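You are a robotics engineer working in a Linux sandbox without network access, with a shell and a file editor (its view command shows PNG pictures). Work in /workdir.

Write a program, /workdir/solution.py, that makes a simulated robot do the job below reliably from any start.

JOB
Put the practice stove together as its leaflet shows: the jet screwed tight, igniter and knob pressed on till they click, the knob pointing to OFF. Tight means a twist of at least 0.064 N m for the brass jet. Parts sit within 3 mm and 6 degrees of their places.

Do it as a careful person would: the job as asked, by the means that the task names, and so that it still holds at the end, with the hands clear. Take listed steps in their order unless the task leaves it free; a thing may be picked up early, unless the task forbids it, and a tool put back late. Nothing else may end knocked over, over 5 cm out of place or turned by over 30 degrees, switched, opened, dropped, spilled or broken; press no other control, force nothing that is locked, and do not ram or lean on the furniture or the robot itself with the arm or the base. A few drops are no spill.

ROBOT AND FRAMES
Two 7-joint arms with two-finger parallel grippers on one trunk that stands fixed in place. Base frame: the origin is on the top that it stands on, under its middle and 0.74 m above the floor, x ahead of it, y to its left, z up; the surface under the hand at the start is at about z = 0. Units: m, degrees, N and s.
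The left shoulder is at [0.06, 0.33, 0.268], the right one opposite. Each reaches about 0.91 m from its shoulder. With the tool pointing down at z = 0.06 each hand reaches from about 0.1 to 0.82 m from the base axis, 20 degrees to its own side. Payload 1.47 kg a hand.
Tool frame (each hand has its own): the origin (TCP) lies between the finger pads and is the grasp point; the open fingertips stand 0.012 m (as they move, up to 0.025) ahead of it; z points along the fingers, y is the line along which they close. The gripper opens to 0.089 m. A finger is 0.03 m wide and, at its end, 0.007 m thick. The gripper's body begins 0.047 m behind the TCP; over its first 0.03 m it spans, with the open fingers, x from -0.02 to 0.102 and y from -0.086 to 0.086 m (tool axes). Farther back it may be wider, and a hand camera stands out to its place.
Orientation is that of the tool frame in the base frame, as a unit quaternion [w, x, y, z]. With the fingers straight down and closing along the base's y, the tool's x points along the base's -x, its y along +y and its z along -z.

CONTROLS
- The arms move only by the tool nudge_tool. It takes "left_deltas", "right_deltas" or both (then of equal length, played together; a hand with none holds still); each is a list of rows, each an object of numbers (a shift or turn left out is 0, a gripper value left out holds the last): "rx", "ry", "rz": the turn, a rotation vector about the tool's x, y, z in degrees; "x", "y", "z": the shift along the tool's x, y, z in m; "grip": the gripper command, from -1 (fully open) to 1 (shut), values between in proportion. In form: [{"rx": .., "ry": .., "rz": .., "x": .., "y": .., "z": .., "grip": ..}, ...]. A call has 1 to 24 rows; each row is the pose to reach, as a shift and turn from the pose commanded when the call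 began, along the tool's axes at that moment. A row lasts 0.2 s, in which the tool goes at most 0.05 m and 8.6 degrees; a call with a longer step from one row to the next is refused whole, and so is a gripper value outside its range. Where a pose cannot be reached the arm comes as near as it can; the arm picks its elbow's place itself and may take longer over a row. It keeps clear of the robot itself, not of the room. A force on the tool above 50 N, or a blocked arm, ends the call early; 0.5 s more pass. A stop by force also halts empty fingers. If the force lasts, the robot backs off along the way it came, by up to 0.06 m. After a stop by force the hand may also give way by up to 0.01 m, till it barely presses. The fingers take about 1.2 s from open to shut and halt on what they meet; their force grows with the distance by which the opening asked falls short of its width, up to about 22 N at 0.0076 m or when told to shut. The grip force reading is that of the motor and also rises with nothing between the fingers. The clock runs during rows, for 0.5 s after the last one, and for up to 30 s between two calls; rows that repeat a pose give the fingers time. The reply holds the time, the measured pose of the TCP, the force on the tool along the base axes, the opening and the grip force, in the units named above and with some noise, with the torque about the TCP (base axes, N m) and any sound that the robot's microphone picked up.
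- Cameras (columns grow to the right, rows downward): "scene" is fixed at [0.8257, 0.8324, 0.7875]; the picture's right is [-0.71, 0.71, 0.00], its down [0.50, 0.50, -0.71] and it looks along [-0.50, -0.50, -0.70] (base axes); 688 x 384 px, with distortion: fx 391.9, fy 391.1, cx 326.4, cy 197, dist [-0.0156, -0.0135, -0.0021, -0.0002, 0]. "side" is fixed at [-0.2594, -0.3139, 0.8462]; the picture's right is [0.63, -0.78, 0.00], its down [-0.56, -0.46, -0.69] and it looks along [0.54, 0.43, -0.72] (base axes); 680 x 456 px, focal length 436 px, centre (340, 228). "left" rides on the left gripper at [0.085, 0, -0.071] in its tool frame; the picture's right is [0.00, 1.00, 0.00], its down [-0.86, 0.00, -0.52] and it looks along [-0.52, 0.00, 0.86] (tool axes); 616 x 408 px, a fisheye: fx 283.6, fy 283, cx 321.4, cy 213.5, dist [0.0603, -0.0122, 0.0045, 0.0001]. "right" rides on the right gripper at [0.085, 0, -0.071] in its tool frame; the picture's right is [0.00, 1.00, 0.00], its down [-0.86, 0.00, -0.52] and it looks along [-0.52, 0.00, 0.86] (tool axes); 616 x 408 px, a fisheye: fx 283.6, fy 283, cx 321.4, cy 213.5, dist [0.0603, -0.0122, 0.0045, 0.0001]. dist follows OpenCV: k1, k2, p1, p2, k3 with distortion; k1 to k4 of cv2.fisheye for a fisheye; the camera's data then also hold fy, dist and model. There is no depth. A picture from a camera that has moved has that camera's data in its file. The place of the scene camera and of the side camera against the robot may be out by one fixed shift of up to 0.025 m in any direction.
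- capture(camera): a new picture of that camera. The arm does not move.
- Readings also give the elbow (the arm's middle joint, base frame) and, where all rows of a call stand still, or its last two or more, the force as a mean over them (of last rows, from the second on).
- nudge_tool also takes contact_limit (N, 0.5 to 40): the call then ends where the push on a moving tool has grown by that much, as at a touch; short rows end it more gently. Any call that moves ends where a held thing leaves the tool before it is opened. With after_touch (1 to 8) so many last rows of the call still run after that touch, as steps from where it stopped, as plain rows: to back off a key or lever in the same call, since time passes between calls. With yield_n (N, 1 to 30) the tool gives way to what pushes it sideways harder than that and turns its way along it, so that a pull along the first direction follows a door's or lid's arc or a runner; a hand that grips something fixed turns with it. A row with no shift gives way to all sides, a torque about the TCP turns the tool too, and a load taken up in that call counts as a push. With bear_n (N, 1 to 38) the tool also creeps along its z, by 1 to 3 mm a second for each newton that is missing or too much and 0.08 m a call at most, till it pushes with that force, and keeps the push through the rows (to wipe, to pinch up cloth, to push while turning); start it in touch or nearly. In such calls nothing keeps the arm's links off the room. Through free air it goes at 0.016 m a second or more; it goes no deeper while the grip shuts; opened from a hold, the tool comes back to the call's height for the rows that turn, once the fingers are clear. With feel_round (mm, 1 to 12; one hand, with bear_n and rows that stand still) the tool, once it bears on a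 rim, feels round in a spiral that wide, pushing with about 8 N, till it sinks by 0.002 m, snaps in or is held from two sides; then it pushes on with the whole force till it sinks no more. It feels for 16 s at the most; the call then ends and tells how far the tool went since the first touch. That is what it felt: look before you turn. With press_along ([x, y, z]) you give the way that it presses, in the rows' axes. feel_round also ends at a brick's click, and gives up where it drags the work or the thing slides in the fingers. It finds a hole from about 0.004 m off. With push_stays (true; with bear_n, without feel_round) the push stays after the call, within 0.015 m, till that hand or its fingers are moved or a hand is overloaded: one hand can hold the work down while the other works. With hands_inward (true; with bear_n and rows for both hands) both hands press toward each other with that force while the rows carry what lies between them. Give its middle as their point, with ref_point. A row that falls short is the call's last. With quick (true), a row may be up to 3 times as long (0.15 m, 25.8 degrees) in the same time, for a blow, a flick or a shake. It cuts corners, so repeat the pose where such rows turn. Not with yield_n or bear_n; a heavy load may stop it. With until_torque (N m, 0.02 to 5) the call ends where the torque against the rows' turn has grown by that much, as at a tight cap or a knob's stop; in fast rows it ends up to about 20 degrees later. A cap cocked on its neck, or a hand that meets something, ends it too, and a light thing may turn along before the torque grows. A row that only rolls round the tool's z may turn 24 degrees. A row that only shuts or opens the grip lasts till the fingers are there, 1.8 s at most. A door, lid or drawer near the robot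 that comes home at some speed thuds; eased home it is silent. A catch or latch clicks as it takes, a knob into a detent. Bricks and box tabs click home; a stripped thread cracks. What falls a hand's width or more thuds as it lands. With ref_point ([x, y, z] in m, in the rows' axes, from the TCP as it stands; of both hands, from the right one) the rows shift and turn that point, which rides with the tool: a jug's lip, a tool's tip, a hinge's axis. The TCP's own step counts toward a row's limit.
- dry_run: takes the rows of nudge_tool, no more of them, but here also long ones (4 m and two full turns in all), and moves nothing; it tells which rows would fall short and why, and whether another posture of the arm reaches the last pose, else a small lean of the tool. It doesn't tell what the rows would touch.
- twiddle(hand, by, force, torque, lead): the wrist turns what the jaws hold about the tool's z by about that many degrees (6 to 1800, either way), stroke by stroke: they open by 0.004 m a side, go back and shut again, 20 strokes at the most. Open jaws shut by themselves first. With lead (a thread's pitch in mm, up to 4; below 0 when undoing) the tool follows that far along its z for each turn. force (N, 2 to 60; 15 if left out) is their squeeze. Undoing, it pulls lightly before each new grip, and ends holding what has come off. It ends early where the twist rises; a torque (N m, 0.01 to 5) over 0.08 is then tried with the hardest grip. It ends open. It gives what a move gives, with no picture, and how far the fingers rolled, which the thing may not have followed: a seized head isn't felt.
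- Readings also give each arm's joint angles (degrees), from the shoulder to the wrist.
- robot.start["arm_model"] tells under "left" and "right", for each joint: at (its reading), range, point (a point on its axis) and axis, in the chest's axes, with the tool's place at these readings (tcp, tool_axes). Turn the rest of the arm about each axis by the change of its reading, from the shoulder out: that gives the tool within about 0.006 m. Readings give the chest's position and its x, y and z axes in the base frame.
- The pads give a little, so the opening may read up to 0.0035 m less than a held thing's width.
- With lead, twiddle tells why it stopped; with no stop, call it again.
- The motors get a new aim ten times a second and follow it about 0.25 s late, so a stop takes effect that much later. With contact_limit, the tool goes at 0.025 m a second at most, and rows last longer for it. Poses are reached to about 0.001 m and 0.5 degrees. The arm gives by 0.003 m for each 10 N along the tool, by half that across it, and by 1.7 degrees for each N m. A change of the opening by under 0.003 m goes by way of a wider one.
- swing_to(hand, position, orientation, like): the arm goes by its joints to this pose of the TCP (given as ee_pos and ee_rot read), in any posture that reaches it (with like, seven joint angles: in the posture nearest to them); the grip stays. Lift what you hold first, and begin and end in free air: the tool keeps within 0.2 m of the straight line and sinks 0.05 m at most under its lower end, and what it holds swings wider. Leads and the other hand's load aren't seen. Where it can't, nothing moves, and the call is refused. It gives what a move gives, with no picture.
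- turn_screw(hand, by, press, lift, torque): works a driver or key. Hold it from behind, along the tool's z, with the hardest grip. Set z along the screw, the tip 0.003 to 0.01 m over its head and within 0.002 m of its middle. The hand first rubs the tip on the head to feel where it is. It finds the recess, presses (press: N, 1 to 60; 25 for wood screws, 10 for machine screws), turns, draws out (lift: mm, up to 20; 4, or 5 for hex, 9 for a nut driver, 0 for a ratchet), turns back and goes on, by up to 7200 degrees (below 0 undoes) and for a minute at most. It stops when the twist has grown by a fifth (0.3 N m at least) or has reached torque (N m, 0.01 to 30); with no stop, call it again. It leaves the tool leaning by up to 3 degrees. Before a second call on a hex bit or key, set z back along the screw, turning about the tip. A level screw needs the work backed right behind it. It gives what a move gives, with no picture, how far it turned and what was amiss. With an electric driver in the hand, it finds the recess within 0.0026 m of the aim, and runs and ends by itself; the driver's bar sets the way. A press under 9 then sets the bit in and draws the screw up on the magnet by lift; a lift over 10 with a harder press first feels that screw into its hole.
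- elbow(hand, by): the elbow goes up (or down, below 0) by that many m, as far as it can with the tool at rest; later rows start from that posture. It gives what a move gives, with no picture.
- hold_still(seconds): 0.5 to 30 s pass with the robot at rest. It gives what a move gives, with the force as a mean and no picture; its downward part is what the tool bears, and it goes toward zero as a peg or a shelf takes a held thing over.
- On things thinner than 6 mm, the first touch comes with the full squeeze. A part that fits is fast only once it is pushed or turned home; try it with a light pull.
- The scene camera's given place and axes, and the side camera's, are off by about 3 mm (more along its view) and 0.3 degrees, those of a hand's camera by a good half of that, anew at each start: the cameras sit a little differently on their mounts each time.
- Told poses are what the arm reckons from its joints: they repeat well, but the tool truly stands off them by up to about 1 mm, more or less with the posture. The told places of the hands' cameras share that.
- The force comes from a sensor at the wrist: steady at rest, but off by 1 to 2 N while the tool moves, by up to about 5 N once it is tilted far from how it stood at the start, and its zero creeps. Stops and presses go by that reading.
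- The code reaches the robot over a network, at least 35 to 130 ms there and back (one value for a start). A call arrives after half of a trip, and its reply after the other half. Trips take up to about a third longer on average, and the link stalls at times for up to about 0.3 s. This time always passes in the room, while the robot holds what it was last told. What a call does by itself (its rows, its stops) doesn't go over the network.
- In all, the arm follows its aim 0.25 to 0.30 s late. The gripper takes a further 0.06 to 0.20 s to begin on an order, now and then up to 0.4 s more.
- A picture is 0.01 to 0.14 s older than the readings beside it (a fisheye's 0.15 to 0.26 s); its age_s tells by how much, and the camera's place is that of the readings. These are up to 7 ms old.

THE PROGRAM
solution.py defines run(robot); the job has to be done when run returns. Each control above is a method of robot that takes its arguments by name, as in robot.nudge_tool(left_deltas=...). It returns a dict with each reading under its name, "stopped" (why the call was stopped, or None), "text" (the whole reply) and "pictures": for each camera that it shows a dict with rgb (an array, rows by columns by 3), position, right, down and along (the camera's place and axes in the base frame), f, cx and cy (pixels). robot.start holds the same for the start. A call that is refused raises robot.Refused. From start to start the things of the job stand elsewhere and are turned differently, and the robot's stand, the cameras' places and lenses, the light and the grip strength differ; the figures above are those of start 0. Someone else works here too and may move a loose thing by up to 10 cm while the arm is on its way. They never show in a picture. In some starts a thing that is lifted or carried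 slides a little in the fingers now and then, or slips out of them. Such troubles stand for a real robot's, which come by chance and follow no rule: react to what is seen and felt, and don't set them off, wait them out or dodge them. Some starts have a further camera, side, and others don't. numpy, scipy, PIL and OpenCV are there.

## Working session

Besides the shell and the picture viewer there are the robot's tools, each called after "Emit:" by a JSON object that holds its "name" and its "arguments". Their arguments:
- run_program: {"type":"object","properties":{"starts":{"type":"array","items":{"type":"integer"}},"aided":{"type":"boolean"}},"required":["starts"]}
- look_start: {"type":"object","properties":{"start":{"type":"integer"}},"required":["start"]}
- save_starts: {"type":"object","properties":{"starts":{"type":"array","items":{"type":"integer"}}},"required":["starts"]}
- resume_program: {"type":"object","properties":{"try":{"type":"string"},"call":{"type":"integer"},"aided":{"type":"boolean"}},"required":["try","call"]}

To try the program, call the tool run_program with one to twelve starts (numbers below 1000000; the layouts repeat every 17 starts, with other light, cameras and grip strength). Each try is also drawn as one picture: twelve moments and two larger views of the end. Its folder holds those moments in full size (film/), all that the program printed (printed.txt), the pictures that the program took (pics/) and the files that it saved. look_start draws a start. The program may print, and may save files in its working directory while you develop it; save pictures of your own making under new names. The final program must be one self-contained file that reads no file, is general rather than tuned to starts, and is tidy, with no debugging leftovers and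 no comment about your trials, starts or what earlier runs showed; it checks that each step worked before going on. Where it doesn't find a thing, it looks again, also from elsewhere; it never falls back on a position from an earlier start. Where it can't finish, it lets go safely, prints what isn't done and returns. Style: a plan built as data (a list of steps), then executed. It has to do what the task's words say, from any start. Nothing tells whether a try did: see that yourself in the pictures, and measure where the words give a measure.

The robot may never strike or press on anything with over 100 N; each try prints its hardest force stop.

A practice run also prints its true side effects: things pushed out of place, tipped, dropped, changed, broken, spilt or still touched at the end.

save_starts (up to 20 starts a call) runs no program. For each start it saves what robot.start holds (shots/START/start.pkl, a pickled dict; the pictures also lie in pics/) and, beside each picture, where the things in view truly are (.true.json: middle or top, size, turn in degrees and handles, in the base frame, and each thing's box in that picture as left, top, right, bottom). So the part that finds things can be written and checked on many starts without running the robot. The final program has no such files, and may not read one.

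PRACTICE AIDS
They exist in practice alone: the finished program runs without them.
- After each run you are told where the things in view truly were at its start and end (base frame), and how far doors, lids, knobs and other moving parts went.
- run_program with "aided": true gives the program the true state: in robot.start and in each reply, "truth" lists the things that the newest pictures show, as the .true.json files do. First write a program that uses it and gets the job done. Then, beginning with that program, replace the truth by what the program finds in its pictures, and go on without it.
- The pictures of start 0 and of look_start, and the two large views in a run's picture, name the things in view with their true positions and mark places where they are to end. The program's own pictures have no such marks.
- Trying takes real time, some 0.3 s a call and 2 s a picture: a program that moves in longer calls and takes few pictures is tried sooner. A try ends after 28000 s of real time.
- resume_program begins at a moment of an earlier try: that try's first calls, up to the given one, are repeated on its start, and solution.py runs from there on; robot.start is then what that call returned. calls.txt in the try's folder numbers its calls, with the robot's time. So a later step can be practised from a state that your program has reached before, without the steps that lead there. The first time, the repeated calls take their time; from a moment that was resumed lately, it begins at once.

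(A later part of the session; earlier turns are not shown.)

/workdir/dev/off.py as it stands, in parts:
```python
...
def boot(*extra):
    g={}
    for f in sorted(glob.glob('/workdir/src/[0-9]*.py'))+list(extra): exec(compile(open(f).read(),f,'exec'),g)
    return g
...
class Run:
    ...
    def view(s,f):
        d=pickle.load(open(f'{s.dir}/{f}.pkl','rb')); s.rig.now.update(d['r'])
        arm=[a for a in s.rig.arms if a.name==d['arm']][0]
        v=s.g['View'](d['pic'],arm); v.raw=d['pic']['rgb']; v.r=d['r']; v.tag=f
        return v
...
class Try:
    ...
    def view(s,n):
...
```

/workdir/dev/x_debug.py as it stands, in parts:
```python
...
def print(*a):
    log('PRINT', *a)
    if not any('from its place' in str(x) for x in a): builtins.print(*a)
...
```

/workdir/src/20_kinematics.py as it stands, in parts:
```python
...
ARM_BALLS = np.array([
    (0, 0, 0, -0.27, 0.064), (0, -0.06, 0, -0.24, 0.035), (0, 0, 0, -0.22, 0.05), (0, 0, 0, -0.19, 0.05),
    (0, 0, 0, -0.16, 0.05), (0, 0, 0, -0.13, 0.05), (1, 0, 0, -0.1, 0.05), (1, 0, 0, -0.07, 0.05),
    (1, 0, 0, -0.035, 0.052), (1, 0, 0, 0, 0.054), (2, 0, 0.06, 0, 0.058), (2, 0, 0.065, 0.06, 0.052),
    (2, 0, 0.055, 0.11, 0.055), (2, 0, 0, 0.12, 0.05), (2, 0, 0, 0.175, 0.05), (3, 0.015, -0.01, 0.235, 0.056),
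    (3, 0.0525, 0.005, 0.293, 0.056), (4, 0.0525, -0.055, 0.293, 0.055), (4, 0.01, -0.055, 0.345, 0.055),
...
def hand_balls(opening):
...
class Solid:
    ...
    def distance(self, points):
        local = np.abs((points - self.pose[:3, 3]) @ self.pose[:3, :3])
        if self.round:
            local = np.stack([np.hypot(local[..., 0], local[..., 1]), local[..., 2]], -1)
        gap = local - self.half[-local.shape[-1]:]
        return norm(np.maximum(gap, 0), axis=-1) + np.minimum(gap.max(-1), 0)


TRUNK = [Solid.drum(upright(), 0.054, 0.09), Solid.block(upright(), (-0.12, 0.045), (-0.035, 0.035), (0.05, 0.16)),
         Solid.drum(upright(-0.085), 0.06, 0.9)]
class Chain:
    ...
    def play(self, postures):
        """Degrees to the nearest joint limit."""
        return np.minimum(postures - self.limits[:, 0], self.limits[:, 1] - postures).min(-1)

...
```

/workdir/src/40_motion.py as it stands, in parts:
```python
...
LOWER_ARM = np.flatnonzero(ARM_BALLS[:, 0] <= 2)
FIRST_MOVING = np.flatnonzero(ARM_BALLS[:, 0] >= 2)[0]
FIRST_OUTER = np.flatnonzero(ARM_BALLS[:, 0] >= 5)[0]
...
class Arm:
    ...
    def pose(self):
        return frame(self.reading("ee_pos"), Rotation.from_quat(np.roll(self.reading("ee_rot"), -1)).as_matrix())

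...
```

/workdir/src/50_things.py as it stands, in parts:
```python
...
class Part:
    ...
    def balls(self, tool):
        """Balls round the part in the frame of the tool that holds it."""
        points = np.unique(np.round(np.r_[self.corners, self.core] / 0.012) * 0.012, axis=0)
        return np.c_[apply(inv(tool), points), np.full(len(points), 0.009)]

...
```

View /workdir/v/a.png

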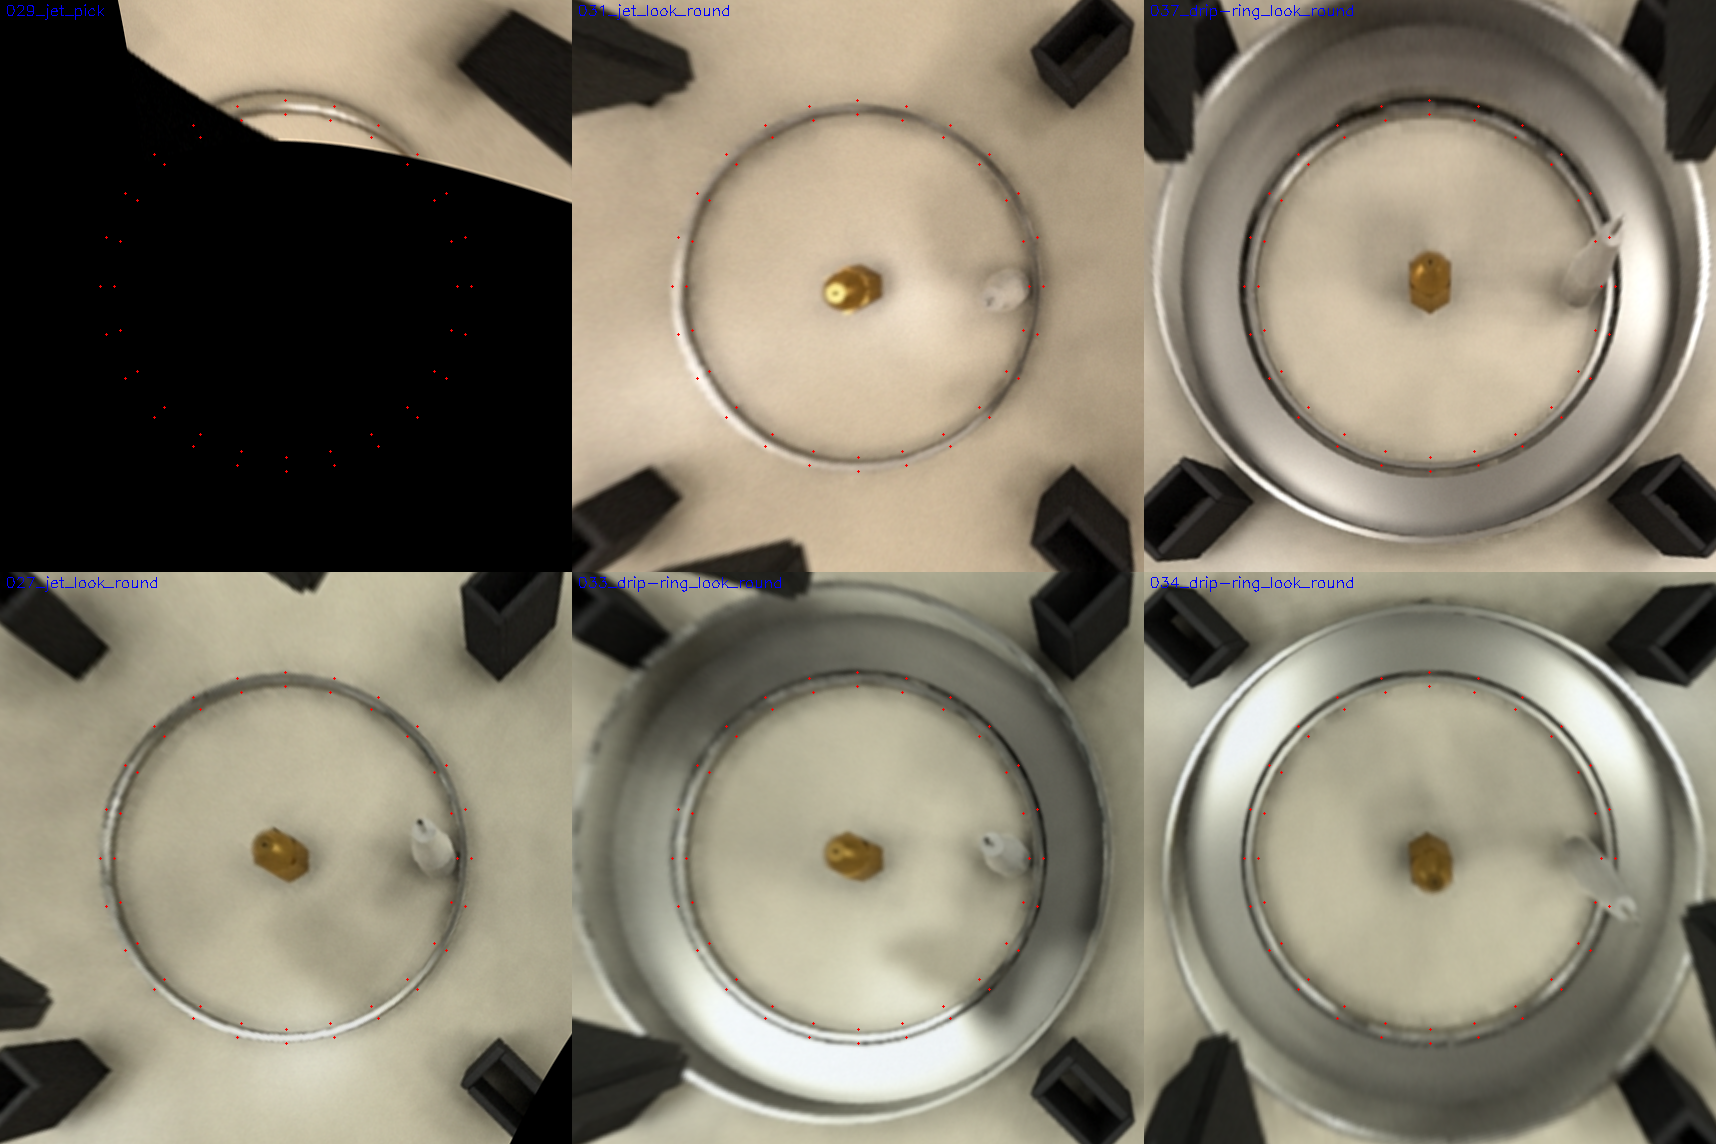

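```bash
cd /workdir/dev && cat > k1.py <<'EOF'
from off import *
import numpy as np
g=boot(); globals().update(g); np.set_printoptions(precision=1,suppress=True,linewidth=200)
def gaps(arm,q,op=.03):
    c,r=arm.chain.balls(np.array([q],float),hand_balls(op)); c=c[0]
    D=norm(c[FIRST_OUTER:,None]-c[LOWER_ARM],axis=2)-r[FIRST_OUTER:,None]-r[LOWER_ARM]
    i,j=np.unravel_index(D.argmin(),D.shape); i+=FIRST_OUTER
    T=np.array([s.distance(c[FIRST_MOVING:])-r[FIRST_MOVING:] for s in TRUNK])
    return f'self {D.min()*1000:.1f} (ball {i if i<len(ARM_BALLS) else "H%d"%(i-len(ARM_BALLS))} vs {LOWER_ARM[j]}) trunk {T.min()*1000:.0f} play {arm.chain.play(np.array([q]))[0]:.1f}'
if __name__=='__main__':
  for run,ns in (('018_start42',range(68,78)),('018_start38',range(17,33)),('018_start44',(72,))):
    t=Try(g,run)
    for n in ns:
        v=t.view(n); a=v.arm; print(v.tag,a.name[0],a.posture,a.pose[:3,3]*1000,gaps(a,a.posture,a.opening))
  print(a.chain.limits)
  t=Try(g,'018_start37'); a=t.rig.arms[1]
  for q in ([100,-67,-55,173,127,-71,-26],[46,-28,-25,165,163,-42,-84],[46,-28,-25,165,163,-42,96],[100,-67,-55,173,127,-71,154]): print(q,gaps(a,q))
EOF
python3 k1.py; grep -h REFUSED ../runs/018_*/log.txt | cut -c1-160 | grep -v "100. -67\|46. -28"
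```

```text
068_crown-cap_pick r [ 78.4 -48.6 -52.9 169.6 133.2 -55.3 128.4] [ 201.3 -334.9   87.5] self 29.0 (ball H35 vs 5) trunk 211 play 11.4
069_crown-cap_pick r [ 83.6 -37.5 -62.4 172.9 124.8 -41.1 134.1] [ 200.2 -334.7   39.9] self 29.7 (ball 23 vs 9) trunk 216 play 8.1
070_crown-cap_pick r [ 81.6 -52.5 -54.8 170.1 130.8 -58.5  12.1] [ 200.6 -334.9   87.9] self 25.5 (ball H25 vs 5) trunk 214 play 10.9
071_crown-cap_pick r [ 86.2 -43.6 -63.6 173.4 122.  -46.9  17.9] [ 201.1 -334.1   45.3] self 25.0 (ball 23 vs 9) trunk 219 play 7.6
072_crown-cap_pick r [ 81.  -51.2 -54.3 169.9 131.5 -57.6 -48.6] [ 201.1 -334.4   88. ] self 28.8 (ball H25 vs 5) trunk 214 play 11.1
073_crown-cap_pick r [ 85.7 -41.8 -64.2 173.3 122.1 -44.7 -42.8] [ 200.9 -333.9   41.6] self 25.6 (ball 23 vs 9) trunk 218 play 7.7
074_crown-cap_pick r [  81.9  -52.4  -54.7  170.2  130.7  -58.4 -107.5] [ 200.8 -333.9   87.6] self 24.6 (ball H5 vs 7) trunk 215 play 10.8
075_crown-cap_pick r [  88.7  -36.7  -67.6  174.   119.4  -39.5 -100.1] [ 200.5 -334.5   27.4] self 20.1 (ball 23 vs 9) trunk 221 play 7.0
076_crown-cap_pick r [  80.3  -51.2  -53.6  170.2  131.8  -57.5 -109. ] [ 199.6 -334.9   88.2] self 23.2 (ball H5 vs 7) trunk 213 play 10.8
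077_crown-cap_bring r [  43.9   32.    29.5   84.3  163.6  -68.  -104.5] [268.9  78.9 186.2] self 226.7 (ball 21 vs 14) trunk 176 play 11.4
017_igniter_pick l [  68.9  -30.5  -25.8  167.9  160.6  -41.6 -103.9] [165.2 271.   90.4] self 18.7 (ball H1 vs 8) trunk 201 play 13.1
018_igniter_pick l [ 52.1  -2.9   3.4 162.3 164.7 -33.9 -20.7] [164.3 272.8  49.8] self 23.1 (ball H12 vs 4) trunk 127 play 10.3
019_igniter_pick l [117.9 -25.6 -53.4 163.9 147.4 -52.3   4.7] [164.2 272.5  93.4] self 22.4 (ball H35 vs 5) trunk 137 play 17.1
020_igniter_pick l [130.   -9.7 -69.3 163.8 152.3 -36.5  -3. ] [163.9 271.8  48.1] self 23.1 (ball H12 vs 4) trunk 120 play 17.2
021_igniter_pick l [ 52.9 -12.6   0.6 161.  167.5 -44.3 -26.5] [164.2 272.   93.2] self 23.2 (ball H35 vs 5) trunk 157 play 7.5
022_igniter_pick l [ 53.   -2.8   2.4 162.3 164.9 -33.8 -21. ] [163.6 272.2  49.4] self 22.8 (ball H12 vs 4) trunk 127 play 10.1
023_igniter_pick l [ 49.9 -12.7   3.2 161.  168.1 -44.4 152.3] [164.4 272.5  93.8] self 22.2 (ball H25 vs 5) trunk 150 play 6.9
024_igniter_pick l [ 49.6  -2.8   5.6 162.3 165.1 -33.8 158.6] [163.5 272.8  49.3] self 22.6 (ball H11 vs 4) trunk 128 play 9.9
025_igniter_pick l [117.4 -25.4 -52.8 164.  147.4 -52.1   4.8] [164.9 272.6  93.1] self 22.5 (ball H35 vs 5) trunk 137 play 17.0
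026_igniter_pick l [129.4  -9.6 -69.2 163.6 152.6 -36.8  -3.9] [164.4 272.6  49.1] self 23.3 (ball H12 vs 4) trunk 121 play 17.4
027_igniter_pick l [ 53.8 -12.5  -0.2 161.  167.4 -44.4 -26.4] [163.9 272.2  93.1] self 22.7 (ball H35 vs 5) trunk 156 play 7.6
028_igniter_pick l [ 53.8  -2.6   1.3 162.1 164.9 -33.9 -21.4] [164.3 272.3  49.5] self 23.4 (ball H12 vs 4) trunk 128 play 10.1
029_igniter_pick l [ 49.9 -12.6   2.9 160.9 168.1 -44.3 152. ] [164.8 272.1  93.6] self 22.9 (ball H25 vs 5) trunk 150 play 6.9
030_igniter_pick l [ 49.6  -2.4   5.4 162.1 165.1 -33.6 158.2] [164.1 272.4  48.4] self 23.4 (ball H11 vs 4) trunk 128 play 9.9
031_igniter_pick l [117.4 -25.5 -52.7 163.9 147.5 -52.2   4.8] [164.6 271.9  93.9] self 23.0 (ball H35 vs 5) trunk 136 play 17.1
032_igniter_pick l [130.8  -8.2 -70.5 163.3 154.  -36.2  -5.3] [164.1 272.3  48.3] self 23.2 (ball H12 vs 4) trunk 119 play 17.7
072_pan-prong-1_bring r [  28.5   17.1   27.3  100.6   -8.8   64.3 -166.2] [392.6 103.3 207.7] self 210.1 (ball 21 vs 14) trunk 182 play 8.8
[[-175.  175.]
 [-116.  118.]
 [-175.  175.]
 [  -3.  181.]
 [-175.  175.]
 [ -95.  178.]
 [-175.  175.]]
[100, -67, -55, 173, 127, -71, -26] self 20.2 (ball H25 vs 5) trunk 222 play 8.0
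[46, -28, -25, 165, 163, -42, -84] self 19.3 (ball H25 vs 5) trunk 188 play 12.0
[46, -28, -25, 165, 163, -42, 96] self 19.3 (ball H35 vs 5) trunk 188 play 12.0
[100, -67, -55, 173, 127, -71, 154] self 20.1 (ball H35 vs 5) trunk 195 play 8.0
```

```bash
cd /workdir; ls; wc -l src/*.py dev/*.py; cat src/00_head.py src/10_geometry.py src/20_kinematics.py
```

```text
dev
pics
runs
shots
solution.py
src
start0
v
    10 src/00_head.py
    70 src/10_geometry.py
   151 src/20_kinematics.py
   262 src/30_camera.py
    52 src/35_search.py
   302 src/40_motion.py
   199 src/50_things.py
   190 src/60_bench.py
   269 src/70_work.py
    53 src/90_plan.py
    43 dev/base0.py
    24 dev/c1.py
    25 dev/cam.py
    48 dev/dims.py
     8 dev/ed.py
    29 dev/f1.py
    11 dev/f2.py
    27 dev/f3.py
    10 dev/g1.py
    16 dev/g2.py
     9 dev/g3.py
    14 dev/g4.py
    55 dev/h1.py
    17 dev/h2.py
    17 dev/h3.py
    14 dev/h4.py
    17 dev/k1.py
    23 dev/kin0.py
    42 dev/m1.py
    77 dev/meas.py
    82 dev/off.py
    23 dev/p1.py
    10 dev/p2.py
    15 dev/p3.py
    28 dev/p4.py
    33 dev/p5.py
     9 dev/s1.py
     7 dev/s2.py
    12 dev/sheet.py
    17 dev/show_parts.py
    21 dev/t1.py
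    22 dev/t2.py
    13 dev/t3.py
    24 dev/t4.py
     7 dev/t5.py
   114 dev/x_asm.py
    23 dev/x_common.py
   103 dev/x_debug.py
     1 dev/x_on.py
    32 dev/x_parts.py
    19 dev/x_rings.py
    17 dev/x_survey.py
    34 dev/x_t.py
  2750 total
import itertools
from dataclasses import dataclass, field, replace

import cv2
import numpy as np
from numpy.linalg import inv, norm
from scipy import ndimage
from scipy.sparse.csgraph import dijkstra
from scipy.spatial.transform import Rotation

# ---------------------------------------------------------------- geometry

UP = np.array([0.0, 0.0, 1.0])
TOOL_DOWN = np.diag([-1.0, 1.0, -1.0])


def spin(vector):
    """Rotation matrix of a rotation vector in degrees."""
    return Rotation.from_rotvec(vector, degrees=True).as_matrix()


def unspin(matrix):
    return Rotation.from_matrix(matrix).as_rotvec(degrees=True)


def frame(position=(0, 0, 0), rotation=np.eye(3)):
    pose = np.eye(4)
    pose[:3, :3], pose[:3, 3] = rotation, position
    return pose


def upright(x=0.0, y=0.0, z=0.0, yaw=0.0):
    return frame((x, y, z), spin((0, 0, yaw)))


def tool_pose(position, yaw, pitch=0.0, roll=0.0):
    """Fingers down; at yaw 0 the camera sits toward -x, and a pitch of 31 makes it look straight down."""
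    return frame(position, spin((0, 0, yaw)) @ TOOL_DOWN @ spin((0, pitch, 0)) @ spin((roll, 0, 0)))


def moved(pose, shift):
    """The pose shifted along the axes that it is given in."""
    return frame(pose[:3, 3] + shift, pose[:3, :3])


def apply(pose, points):
    return np.asarray(points, float) @ pose[:3, :3].T + pose[:3, 3]


def yaw_of(pose):
    return np.degrees(np.arctan2(pose[1, 0], pose[0, 0]))


def tilt_of(pose):
    return np.degrees(np.arccos(np.clip(pose[2, 2], -1, 1)))


def wrap(angle):
    return (angle + 180.0) % 360.0 - 180.0


def apart(a, b):
    """Level distance between two poses."""
    return norm(a[:2, 3] - b[:2, 3])


def circle(radius, z, x=0.0, y=0.0, count=36):
    angle = np.linspace(0, 2 * np.pi, count, endpoint=False)
    return np.c_[x + radius * np.cos(angle), y + radius * np.sin(angle), np.full(count, z)]


def lathe(*profile, x=0.0, y=0.0, count=36):
    """Corners of a round body with these (radius, height) pairs."""
    return np.vstack([circle(radius, z, x, y, count) for radius, z in profile])


def box(xs, ys, zs):
    return np.array(list(itertools.product(xs, ys, zs)), float)


# ---------------------------------------------------------------- the arms' shape and reach

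FULL_OPENING = 0.089
FINGER_HALF_WIDTH = 0.015

# Balls round the right arm as it stands straight up: link, x, y, z from the shoulder, radius. The left mirrors it.
ARM_BALLS = np.array([
    (0, 0, 0, -0.27, 0.064), (0, -0.06, 0, -0.24, 0.035), (0, 0, 0, -0.22, 0.05), (0, 0, 0, -0.19, 0.05),
    (0, 0, 0, -0.16, 0.05), (0, 0, 0, -0.13, 0.05), (1, 0, 0, -0.1, 0.05), (1, 0, 0, -0.07, 0.05),
    (1, 0, 0, -0.035, 0.052), (1, 0, 0, 0, 0.054), (2, 0, 0.06, 0, 0.058), (2, 0, 0.065, 0.06, 0.052),
    (2, 0, 0.055, 0.11, 0.055), (2, 0, 0, 0.12, 0.05), (2, 0, 0, 0.175, 0.05), (3, 0.015, -0.01, 0.235, 0.056),
    (3, 0.0525, 0.005, 0.293, 0.056), (4, 0.0525, -0.055, 0.293, 0.055), (4, 0.01, -0.055, 0.345, 0.055),
    (4, -0.025, -0.02, 0.39, 0.056), (4, -0.025, 0, 0.44, 0.046), (5, -0.025, -0.005, 0.49, 0.045),
    (5, -0.025, -0.05, 0.535, 0.04), (5, -0.025, -0.06, 0.585, 0.038), (5, -0.025, -0.05, 0.635, 0.042),
    (6, -0.03, 0, 0.635, 0.046), (6, -0.07, 0, 0.64, 0.046), (6, -0.101, 0, 0.625, 0.044),
    (6, -0.101, 0, 0.67, 0.044)])
# Balls round the gripper's body and its camera: x, y, z in the tool frame, radius.
HAND_BALLS = np.array([
    (0, 0, -0.175, 0.045), (0, -0.012, -0.135, 0.042), (0, 0.012, -0.135, 0.042), (0, -0.02, -0.1, 0.037),
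    (0, 0.02, -0.1, 0.037), (-0.04, 0, -0.1, 0.027), (0.055, 0, -0.113, 0.012), (0.093, 0, -0.084, 0.024),
    *((x, y, -0.062, 0.017) for x in (-0.013, 0.013) for y in (-0.038, -0.013, 0.013, 0.038))])


def fingertip(opening):
    """How far the fingertips stand ahead of the TCP; they swing on 55 mm links."""
    return 0.0253 - 1.05 * (0.055 - np.sqrt(0.055 ** 2 - (opening / 2 - 0.01) ** 2))


def hand_balls(opening):
    tip, side = fingertip(opening), opening / 2
    knuckle = np.array([np.interp(opening, (0, 0.045, 0.089), values)
                        for values in ((0.044, 0.064, 0.078), (-0.042, -0.049, -0.067))])
    root = np.array([side + 0.009, tip - 0.05])
    finger = [(x, side + 0.004, tip - 0.009, 0.005) for x in (-0.011, 0, 0.011)]
    finger += [(x, side + 0.006, tip - back, 0.008) for x in (-0.008, 0.008) for back in (0.02, 0.034)]
    finger += [(0, *(root + share * (knuckle - root)), 0.012) for share in (0, 0.5, 1)]
    return np.vstack([HAND_BALLS, finger, np.array(finger) * (1, -1, 1, 1)])


@dataclass
class Solid:
    """A box, or an upright cylinder, that the arms keep clear of."""
    pose: np.ndarray
    half: tuple
    round: bool = False

    @staticmethod
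    def block(pose, xs, ys, zs):
        low, high = np.array([xs, ys, zs]).T
        return Solid(pose @ frame((low + high) / 2), (high - low) / 2)

    @staticmethod
    def drum(pose, radius, height):
        return Solid(pose @ upright(z=height / 2), (radius, radius, height / 2), True)

    def distance(self, points):
        local = np.abs((points - self.pose[:3, 3]) @ self.pose[:3, :3])
        if self.round:
            local = np.stack([np.hypot(local[..., 0], local[..., 1]), local[..., 2]], -1)
        gap = local - self.half[-local.shape[-1]:]
        return norm(np.maximum(gap, 0), axis=-1) + np.minimum(gap.max(-1), 0)


TRUNK = [Solid.drum(upright(), 0.054, 0.09), Solid.block(upright(), (-0.12, 0.045), (-0.035, 0.035), (0.05, 0.16)),
         Solid.drum(upright(-0.085), 0.06, 0.9)]


class Chain:
    """Kinematics of one arm, for many postures at once. Angles are the joints' readings."""

    def __init__(self, start, name):
        model = start["arm_model"][name]
        chest = frame(start["chest position"], np.array(start["chest axes"]).T)
        self.limits = np.array(model["range"], float)
        self.points = apply(chest, model["point"])
        self.axes = np.array(model["axis"]) @ chest[:3, :3].T
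        self.axes /= norm(self.axes, axis=1, keepdims=True)
        self.tcp = chest @ frame(model["tcp"], Rotation.from_matrix(np.array(model["tool_axes"]).T).as_matrix())
        straight = self.links(-np.array([model["at"]]))[0]
        self.points = np.array([apply(link, point) for link, point in zip(straight, self.points)])
        self.axes = np.array([link[:3, :3] @ axis for link, axis in zip(straight, self.axes)])
        self.tcp = straight[-1] @ self.tcp
        self.shoulder = self.points[0]
        self.sense = np.sign(self.axes[0, 2])

    def links(self, postures):
        """How each of the eight links has moved from the straight posture."""
        links = np.tile(np.eye(4), (len(postures), 8, 1, 1))
        for joint, (point, axis) in enumerate(zip(self.points, self.axes)):
            angle = np.radians(postures[:, joint])[:, None, None]
            cross = np.cross(np.eye(3), axis)
            step = links[:, joint + 1]
            step[:, :3, :3] += np.sin(angle) * cross + (1 - np.cos(angle)) * (cross @ cross)
            step[:, :3, 3] = point - step[:, :3, :3] @ point
            links[:, joint + 1] = links[:, joint] @ step
        return links

    def pose(self, posture):
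        return self.links(np.array([posture]))[0, -1] @ self.tcp

    def points_at(self, postures):
        """Where the TCP is in each of the postures."""
        return (self.links(postures)[:, -1] @ self.tcp)[:, :3, 3]

    def solve(self, poses, seeds, rounds=30):
        """Postures near the seeds, with the third joint kept, and which of them reach their poses."""
        postures, free = np.array(seeds, float), [0, 1, 3, 4, 5, 6]
        for _ in range(rounds):
            links = self.links(postures)
            tool = links[:, -1] @ self.tcp
            turn = Rotation.from_matrix(poses[:, :3, :3] @ tool[:, :3, :3].transpose(0, 2, 1)).as_rotvec()
            error = np.c_[poses[:, :3, 3] - tool[:, :3, 3], 0.25 * turn]
            links = links[:, free]
            axes = np.einsum("njab,jb->nja", links[..., :3, :3], self.axes[free])
            points = np.einsum("njab,jb->nja", links[..., :3, :3], self.points[free]) + links[..., :3, 3]
            slope = np.concatenate([np.cross(axes, tool[:, None, :3, 3] - points), 0.25 * axes], axis=2)
            step = np.linalg.solve(slope @ slope.transpose(0, 2, 1) + 2e-4 * np.eye(6), slope @ error[..., None])
            step = np.degrees(step[..., 0])
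            postures[:, free] += step * np.minimum(1, 25 / (np.abs(step).max(1, keepdims=True) + 1e-9))
        postures[:, ::2] = wrap(postures[:, ::2])
        return postures, (norm(error, axis=1) < 2e-4) & (self.play(postures) > 4) & (postures[:, 3] > 25)

    def play(self, postures):
        """Degrees to the nearest joint limit."""
        return np.minimum(postures - self.limits[:, 0], self.limits[:, 1] - postures).min(-1)

    def postures_for(self, poses, twists=(0, -25, 25, -55, 55), wrists=(0, 165, -165)):
        """Postures that reach the poses, and the index of the pose for each."""
        index, seeds = [], []
        for number, pose in enumerate(poses):
            offset = pose[:3, 3] - 0.25 * pose[:3, 2] - self.shoulder
            bearing = np.degrees(np.arctan2(offset[1], offset[0]))
            lean, bend = (np.interp(norm(offset[:2]), (0.15, 0.4, 0.7), ends) for ends in ((-45, -10, 50), (165, 135, 55)))
            for twist, wrist in itertools.product(twists, wrists):
                roll = self.sense * (bearing - yaw_of(pose)) + wrist
                seeds.append((self.sense * bearing - twist, lean, twist, bend, wrist,
                              (180 - lean - bend) * np.cos(np.radians(wrist)), roll))
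                index.append(number)
        postures, good = self.solve(np.array(poses)[index], seeds)
        return postures[good], np.array(index)[good]

    def balls(self, postures, tool_balls):
        """Centres (posture, ball, 3) and radii of the balls round the arm, then of those that ride with the tool."""
        link = np.r_[ARM_BALLS[:, 0].astype(int), np.full(len(tool_balls), 7)]
        centres = np.vstack([ARM_BALLS[:, 1:4] * (1, self.sense, 1) + self.shoulder,
                             apply(self.tcp, tool_balls[:, :3])])
        links = self.links(postures)[:, link]
        return (np.einsum("nkab,kb->nka", links[..., :3, :3], centres) + links[..., :3, 3],
                np.r_[ARM_BALLS[:, 4], tool_balls[:, 3]])
```

```bash
cd /workdir; cat src/30_camera.py src/35_search.py
```

```text
# ---------------------------------------------------------------- pictures

CAMERA_MOUNT = frame((0.085, 0, -0.071), np.array([[0, 1, 0], [-0.8555, 0, -0.5178], [-0.5178, 0, 0.8555]]).T)
TABLE_COLOUR = np.array([0.76, 1.0, 0.835])

# Which pixels may belong to a material, from their lightness and their shares of red and of blue against green.
COLOURS = {
    "table": lambda light, red, blue: (red < 0.88) & (blue > 0.66) & (blue < 0.97) & (light > 0.2),
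    "brass": lambda light, red, blue: (blue < 0.62) & (red > 0.75) & (red < 1.7) & (light > 0.12),
    "wood": lambda light, red, blue: (red > 1.11) & (red < 1.7) & (blue > 0.5) & (blue < 0.85),
    "red": lambda light, red, blue: red > 1.5,
    "black": lambda light, red, blue: (red > 0.88) & (red < 1.2) & (blue > 0.8) & (light < 0.62) | (light < 0.2),
    "grey": lambda light, red, blue: (red > 0.88) & (red < 1.12) & (blue > 0.8) | (light < 0.2),
    "white": lambda light, red, blue: (red > 0.88) & (red < 1.12) & (blue > 0.8) & (light > 0.55),
    "pale": lambda light, red, blue: (red > 0.9) & (red < 1.15) & (blue > 0.72) & (light > 0.9),
    "lightest": lambda light, red, blue: (red > 0.95) & (light > 0.6),
}
# Weights of red, green and blue that make a thing stand out against what lies round it.
TONES = {"dark": (-0.33, -0.34, -0.33), "light": (0.33, 0.34, 0.33), "brass": (1.0, 0.0, -1.0),
         "red": (1.0, -1.0, 0.0), "not green": (1.5, -2.5, 1.0)}


def camera_aimed(target, distance, yaw, pitch):
    """The tool pose whose camera looks at a point from this distance."""
    pose = tool_pose((0, 0, 0), yaw, pitch)
    return moved(pose, target - apply(pose @ CAMERA_MOUNT, (0, 0, distance)))


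def finger_shape(opening):
    """Convex pieces that hold the two fingers, in the tool frame."""
    tip, side = fingertip(opening), opening / 2
    knuckle = np.interp(opening, (0, 0.045, 0.089), (0.044, 0.064, 0.078))
    pieces = [box((-0.015, 0.015), (side, side + 0.007), (tip - 0.05, tip)),
              box((-0.016, 0.016), (side + 0.002, side + 0.0135), (tip - 0.05, tip - 0.016)),
              np.vstack([box((-0.014, 0.014), (side + 0.003, side + 0.018), (tip - 0.06, tip - 0.04)),
                         box((-0.008, 0.012), (knuckle + 0.008,), (-0.075, -0.042))])]
    return pieces + [piece * (1, -1, 1) for piece in pieces]


class View:
    """One picture of a hand's fisheye camera, with its colours set against the table's."""

    def __init__(self, picture, arm):
        self.arm = arm
        axes = np.array([picture["right"], picture["down"], picture["along"]]).T
        self.told = frame(picture["position"], Rotation.from_matrix(axes).as_matrix())
        self.tool, self.opening = arm.pose, arm.opening
        self.robot_balls = [each.chain.balls(each.posture[None], HAND_BALLS if each is not arm else NO_BALLS)
                            for each in arm.rig.arms]
        self.focal, self.centre = np.array([picture["f"], picture["fy"]]), np.array([picture["cx"], picture["cy"]])
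        self.bend = np.array([picture["dist"][3], 0, picture["dist"][2], 0, picture["dist"][1], 0,
                              picture["dist"][0], 0, 1, 0])
        rgb = picture["rgb"].astype(np.float32)
        self.size = rgb.shape[:2]
        sample = rgb[::4, ::4].reshape(-1, 3)
        green = sample[(sample[:, 0] < 0.9 * sample[:, 1]) & (sample[:, 2] < 0.92 * sample[:, 1]) & (sample[:, 1] > 30)]
        if len(green) > 1500 or arm.balance is None:
            arm.balance = TABLE_COLOUR / np.median(green if len(green) else sample, axis=0)
        self.rgb = rgb * arm.balance.astype(np.float32)
        self.masks = {}

    @property
    def pose(self):
        return self.told @ self.arm.mount_error

    def pixels(self, points):
        """Where points of the camera's frame appear."""
        across = norm(points[..., :2], axis=-1, keepdims=True) + 1e-12
        angle = np.minimum(np.arctan2(across, points[..., 2:]), 1.7)
        return self.centre + self.focal * points[..., :2] / across * np.polyval(self.bend, angle)

    def project(self, points):
        return self.pixels(apply(inv(self.pose), points))

    def rays(self, pixels):
        """Directions in the base frame."""
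        flat = (pixels - self.centre) / self.focal
        radius = norm(flat, axis=-1, keepdims=True) + 1e-12
        angles = np.linspace(0, 1.7, 300)
        angle = np.interp(radius, np.polyval(self.bend, angles), angles)
        return np.concatenate([flat / radius * np.sin(angle), np.cos(angle)], -1) @ self.pose[:3, :3].T

    def at_height(self, pixels, height):
        rays, eye = self.rays(pixels), self.pose[:3, 3]
        return eye + rays * (height - eye[2]) / np.minimum(rays[..., 2:], -1e-3)

    def read(self, mask, pixels, outside=False):
        """The mask's values at these pixels."""
        column, row = np.rint(pixels[..., 0]).astype(int), np.rint(pixels[..., 1]).astype(int)
        inside = (column >= 0) & (row >= 0) & (column < self.size[1]) & (row < self.size[0])
        return np.where(inside, mask[row * inside, column * inside], outside)

    def sample(self, mask, pixels):
        """The mask's values at a grid of pixels, blended."""
        return cv2.remap(mask.astype(np.float32), pixels, None, cv2.INTER_LINEAR)

    def colour(self, name):
        if name.startswith("not "):
            return ~self.colour(name[4:])
        if name not in self.masks:
            red, green, blue = cv2.split(cv2.GaussianBlur(self.rgb, (0, 0), 0.8) + 0.01)
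            self.masks[name] = COLOURS[name](green, red / green, blue / green)
        return self.masks[name]

    def lacks(self, colour, points, hidden):
        """Whether most of the points that are in view fail to show this colour."""
        pixels = self.project(points)
        shown = self.read(self.colour(colour), pixels[~self.read(hidden, pixels, True)])
        return len(shown) > 3 and shown.mean() < 0.5

    def outline(self, points, spacing):
        """Even samples round a convex body given in the camera's frame, as weights of its corners."""
        ahead = (points / norm(points, axis=1, keepdims=True)).mean(0)
        across = np.cross(ahead, (0, 1, 0.01))
        flat = points @ np.c_[across, np.cross(ahead, across)] / np.maximum(points @ ahead, 1e-4)[:, None]
        first = cv2.convexHull(flat.astype(np.float32), returnPoints=False)[:, 0]
        second = np.roll(first, -1)
        lengths = norm(self.pixels(points[second]) - self.pixels(points[first]), axis=1) + 1e-9
        ends = np.cumsum(lengths)
        along = np.linspace(0, ends[-1], max(24, int(ends[-1] / spacing)), endpoint=False)
        side = np.searchsorted(ends, along, side="right")
        return first[side], second[side], 1 - (ends[side] - along)[:, None] / lengths[side, None]

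    def polygon(self, points, pose):
        points = apply(inv(self.pose) @ pose, points)
        first, second, share = self.outline(points, 2)
        return self.pixels(points[first] * (1 - share) + points[second] * share)

    def fill(self, bodies, pose, grow=0):
        """The pixels that convex bodies cover."""
        mask = np.zeros(self.size, np.uint8)
        for body in bodies:
            cv2.fillPoly(mask, [np.rint(self.polygon(body, pose) * 8).astype(np.int32)], 1, shift=3)
        if grow:
            mask = cv2.dilate(mask, cv2.getStructuringElement(cv2.MORPH_ELLIPSE, (2 * grow + 1, 2 * grow + 1)))
        return mask.astype(bool)

    def blind(self):
        """The pixels that show the gripper or the lens's dark border."""
        if "blind" not in self.masks:
            row, column = np.indices(self.size)
            border = (np.hypot(column - self.centre[0], row - self.centre[1]) > 318) | (row > 378)
            self.masks["blind"] = border | self.fill(finger_shape(self.opening), self.tool,
                                                     2 if self.arm.calibrated else 8)
        return self.masks["blind"]

    def covered(self, solids, above=0.0, margin=0.003):
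        """The pixels that are blind, or show the robot or one of these solids above a height."""
        row, column = np.indices(self.size)[:, 1::3, 1::3]
        rays, eye = self.rays(np.stack([column, row], -1)), self.pose[:3, 3]
        hit, end = np.zeros(row.shape, bool), (above + margin - eye[2]) / np.minimum(rays[..., 2], -1e-3)
        for solid in [*TRUNK, *solids]:
            start, way = apply(inv(solid.pose), eye), rays @ solid.pose[:3, :3] + 1e-12
            near, far = np.sort([(sign * (np.array(solid.half) + margin) - start) / way for sign in (-1, 1)], axis=0)
            hit |= np.maximum(near.max(-1), 0) < np.minimum(far.min(-1), end)
        for (centres,), radii in self.robot_balls:
            hit |= (rays @ (centres - eye).T > np.sqrt(np.maximum(norm(centres - eye, axis=1) ** 2 - radii ** 2, 0))).any(-1)
        return self.blind() | cv2.resize(hit.astype(np.uint8), self.size[::-1], interpolation=cv2.INTER_NEAREST).astype(bool)

    def edges(self, pixels, normals, tone, reach):
        """How far out along each normal the strongest edge lies, and its strength."""
        steps = np.arange(-reach - 1, reach + 1.01, 0.25)
        profile = 0
        for aside in (-0.7, 0, 0.7):
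            spots = ((pixels + aside * normals[:, ::-1] * (1, -1))[:, None]
                     + steps[:, None] * normals[:, None]).astype(np.float32)
            profile = profile + cv2.remap(self.rgb, spots[..., 0], spots[..., 1], cv2.INTER_CUBIC) / 3
        slope = 4 * ndimage.gaussian_filter1d(profile, 2.5, axis=1, order=1, mode="nearest")[:, 3:-3]
        slope = norm(slope, axis=2) / 1.7 if tone == "any" else -slope @ TONES[tone]
        before, peak, after = slope[:, :-2], slope[:, 1:-1], slope[:, 2:]
        best = (np.arange(len(slope)), np.where((peak >= before) & (peak >= after), peak, 0).argmax(1))
        before, peak, after = before[best], peak[best], after[best]
        offset = 0.125 * np.clip((before - after) / np.minimum(before - 2 * peak + after, -1e-9), -2, 2)
        return steps[4:-4][best[1]] + offset, peak * (peak >= before) * (peak >= after)


# ---------------------------------------------------------------- fitting shapes to pictures

@dataclass
class Piece:
    """A convex piece of a thing; its outline is an edge in the picture where no solid piece covers it."""
    points: np.ndarray
    tone: str = None
    solid: bool = True
    lowest: float = -1.0


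@dataclass
class Fit:
    pose: np.ndarray
    support: float
    count: int


def nudged(change):
    return frame(change[:3], spin(change[3:6]))


def edge_samples(view, pieces, seen_as, hidden, reach):
    """Points on the pieces' outlines (in their own frame), with their normals and their edges in the picture."""
    pose = view.pose @ seen_as
    covers = [cv2.erode(view.fill([piece.points], pose).astype(np.uint8), None).astype(bool)
              if piece.solid and len(pieces) > 1 else None for piece in pieces]
    found = []
    for piece in pieces:
        corners = apply(seen_as, piece.points)
        if piece.tone is None or corners[:, 2].min() < 0.01:
            continue
        first, second, share = view.outline(corners, 2.5)
        points = piece.points[first] * (1 - share) + piece.points[second] * share
        pixels = view.pixels(apply(seen_as, points))
        normals = view.pixels(apply(seen_as, points + 0.01 * (piece.points[second] - piece.points[first]))) - pixels
        normals = normals[:, ::-1] * (1, -1) / (norm(normals, axis=1, keepdims=True) + 1e-12)
        normals *= np.sign(((pixels - pixels.mean(0)) * normals).sum())
        keep = (points[:, 2] > piece.lowest) & ~view.read(hidden, pixels + 2 * normals, True)
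        keep &= ~view.read(hidden, pixels - normals, True)
        for other, cover in zip(pieces, covers):
            if piece.solid and cover is not None and other is not piece:
                keep &= ~view.read(cover, pixels + 2 * normals)
        if keep.any():
            offset, strength = view.edges(pixels[keep], normals[keep], piece.tone, reach)
            found.append((points[keep], normals[keep], pixels[keep] + offset[:, None] * normals[keep], strength))
    if not found:
        return np.zeros((0, 3)), np.zeros((0, 2)), np.zeros((0, 2)), np.zeros(0)
    return [np.concatenate(column) for column in zip(*found)]


def solve_outlines(views, pieces, seen_as, spread, reach, hidden=None):
    """The changes that lay the pieces' outlines on the pictures' edges, the share that fits, and their count.

    seen_as(changes) gives the thing's pose in each camera's frame; spread is how large each change is likely to be."""
    hidden = hidden or [view.blind() for view in views]
    spread, scaled = np.r_[spread, 0.3], np.zeros(len(spread) + 1)
    for reach in (*np.geomspace(reach, 2, 4), 2):
        samples = [edge_samples(view, pieces, pose, mask, reach)
                   for view, pose, mask in zip(views, seen_as(scaled * spread), hidden)]
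        trust = np.clip(np.concatenate([sample[3] for sample in samples]) / 0.03 - 0.5, 0, 1)

        def misses(trial):
            return np.concatenate([((view.pixels(apply(pose, points)) - edge) * normals).sum(1) + trial[-1] * spread[-1]
                                   for view, pose, (points, normals, edge, _)
                                   in zip(views, seen_as(trial * spread), samples)])

        miss = misses(scaled)
        slope = np.array([misses(scaled + 0.01 * unit) - miss for unit in np.eye(len(scaled))]).T / 0.01
        step = np.zeros(len(scaled))
        for width in np.geomspace(reach, 0.2 * reach, 10):
            weight = trust / (1 + ((miss + slope @ step) / width) ** 2)
            step = -np.linalg.solve(slope.T @ (slope * weight[:, None]) + np.eye(len(scaled)),
                                    slope.T @ (weight * miss) + scaled)
        scaled += step
    fitting = (np.abs(misses(scaled)) < 0.8) & (trust > 0.3)
    return (scaled * spread)[:-1], fitting.sum() / max(len(fitting), 1), len(fitting)


def fit(views, pieces, pose, spread, reach=5, hidden=None):
    """Refines a thing's pose. spread holds the likely shifts (m) and turns (degrees) along its own axes."""
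    change, support, count = solve_outlines(
        views, pieces, lambda change: [inv(view.pose) @ pose @ nudged(change) for view in views], spread, reach, hidden)
    return Fit(pose @ nudged(change), support, count)


# ---------------------------------------------------------------- searching pictures

class Overhead:
    """Pictures laid together as maps of a stretch of the table, at any height."""

    def __init__(self, views, hidden, middle, half, cell):
        self.views, self.hidden, self.cell = views, hidden, cell
        xs, ys = (centre + np.arange(-size, size, cell) for centre, size in zip(middle, half))
        self.grid = np.stack(np.meshgrid(xs, ys, 0, indexing="ij"), -1)[:, :, 0].astype(np.float32)
        self.sights, self.layers = {}, {}

    def sight(self, level):
        """For each view, where the cells appear in it and how well it shows them."""
        if level not in self.sights:
            self.sights[level] = []
            for view, hidden in zip(self.views, self.hidden):
                points = self.grid + np.float32(level * self.cell * UP)
                pixels = view.project(points).astype(np.float32)
                nearness = (0.5 / norm(points - view.pose[:3, 3], axis=-1)) ** 4
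                self.sights[level].append((pixels, (nearness * view.sample(~hidden, pixels)).astype(np.float32)))
        return self.sights[level]

    def layer(self, colour, level):
        """How surely each cell has this colour; a cell that no view shows gets a low guess."""
        if (colour, level) not in self.layers:
            votes, seen = 0.003, 0.01
            for view, (pixels, weight) in zip(self.views, self.sight(level)):
                votes, seen = votes + weight * view.sample(view.colour(colour), pixels), seen + weight
            self.layers[colour, level] = votes / seen
        return self.layers[colour, level]

    def scores(self, spots, pose):
        """For each cell, how well a thing that stands there shows the colours of its spots."""
        score, (rows, columns) = 1, self.grid.shape[:2]
        for colour, points in spots:
            total = np.zeros((rows, columns), np.float32)
            for row, column, level in np.rint(apply(pose, points) / self.cell).astype(int):
                layer = self.layer(colour, level)[max(row, 0):max(rows + row, 0), max(column, 0):max(columns + column, 0)]
                total[max(-row, 0):, max(-column, 0):][:layer.shape[0], :layer.shape[1]] += layer[:rows, :columns]
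            score = score * total / len(points)
        return cv2.GaussianBlur(score, (0, 0), 1)

    def best(self, spots, yaws, allowed=True, height=0.0):
        """The likeliest place of a thing, as (score, pose)."""
        found = []
        for yaw in yaws:
            scores = self.scores(spots, upright(z=height, yaw=yaw)) * allowed
            cell = np.unravel_index(scores.argmax(), scores.shape)
            found.append((scores[cell], upright(*self.grid[cell][:2], height, yaw)))
        return max(found, key=lambda each: each[0])
```

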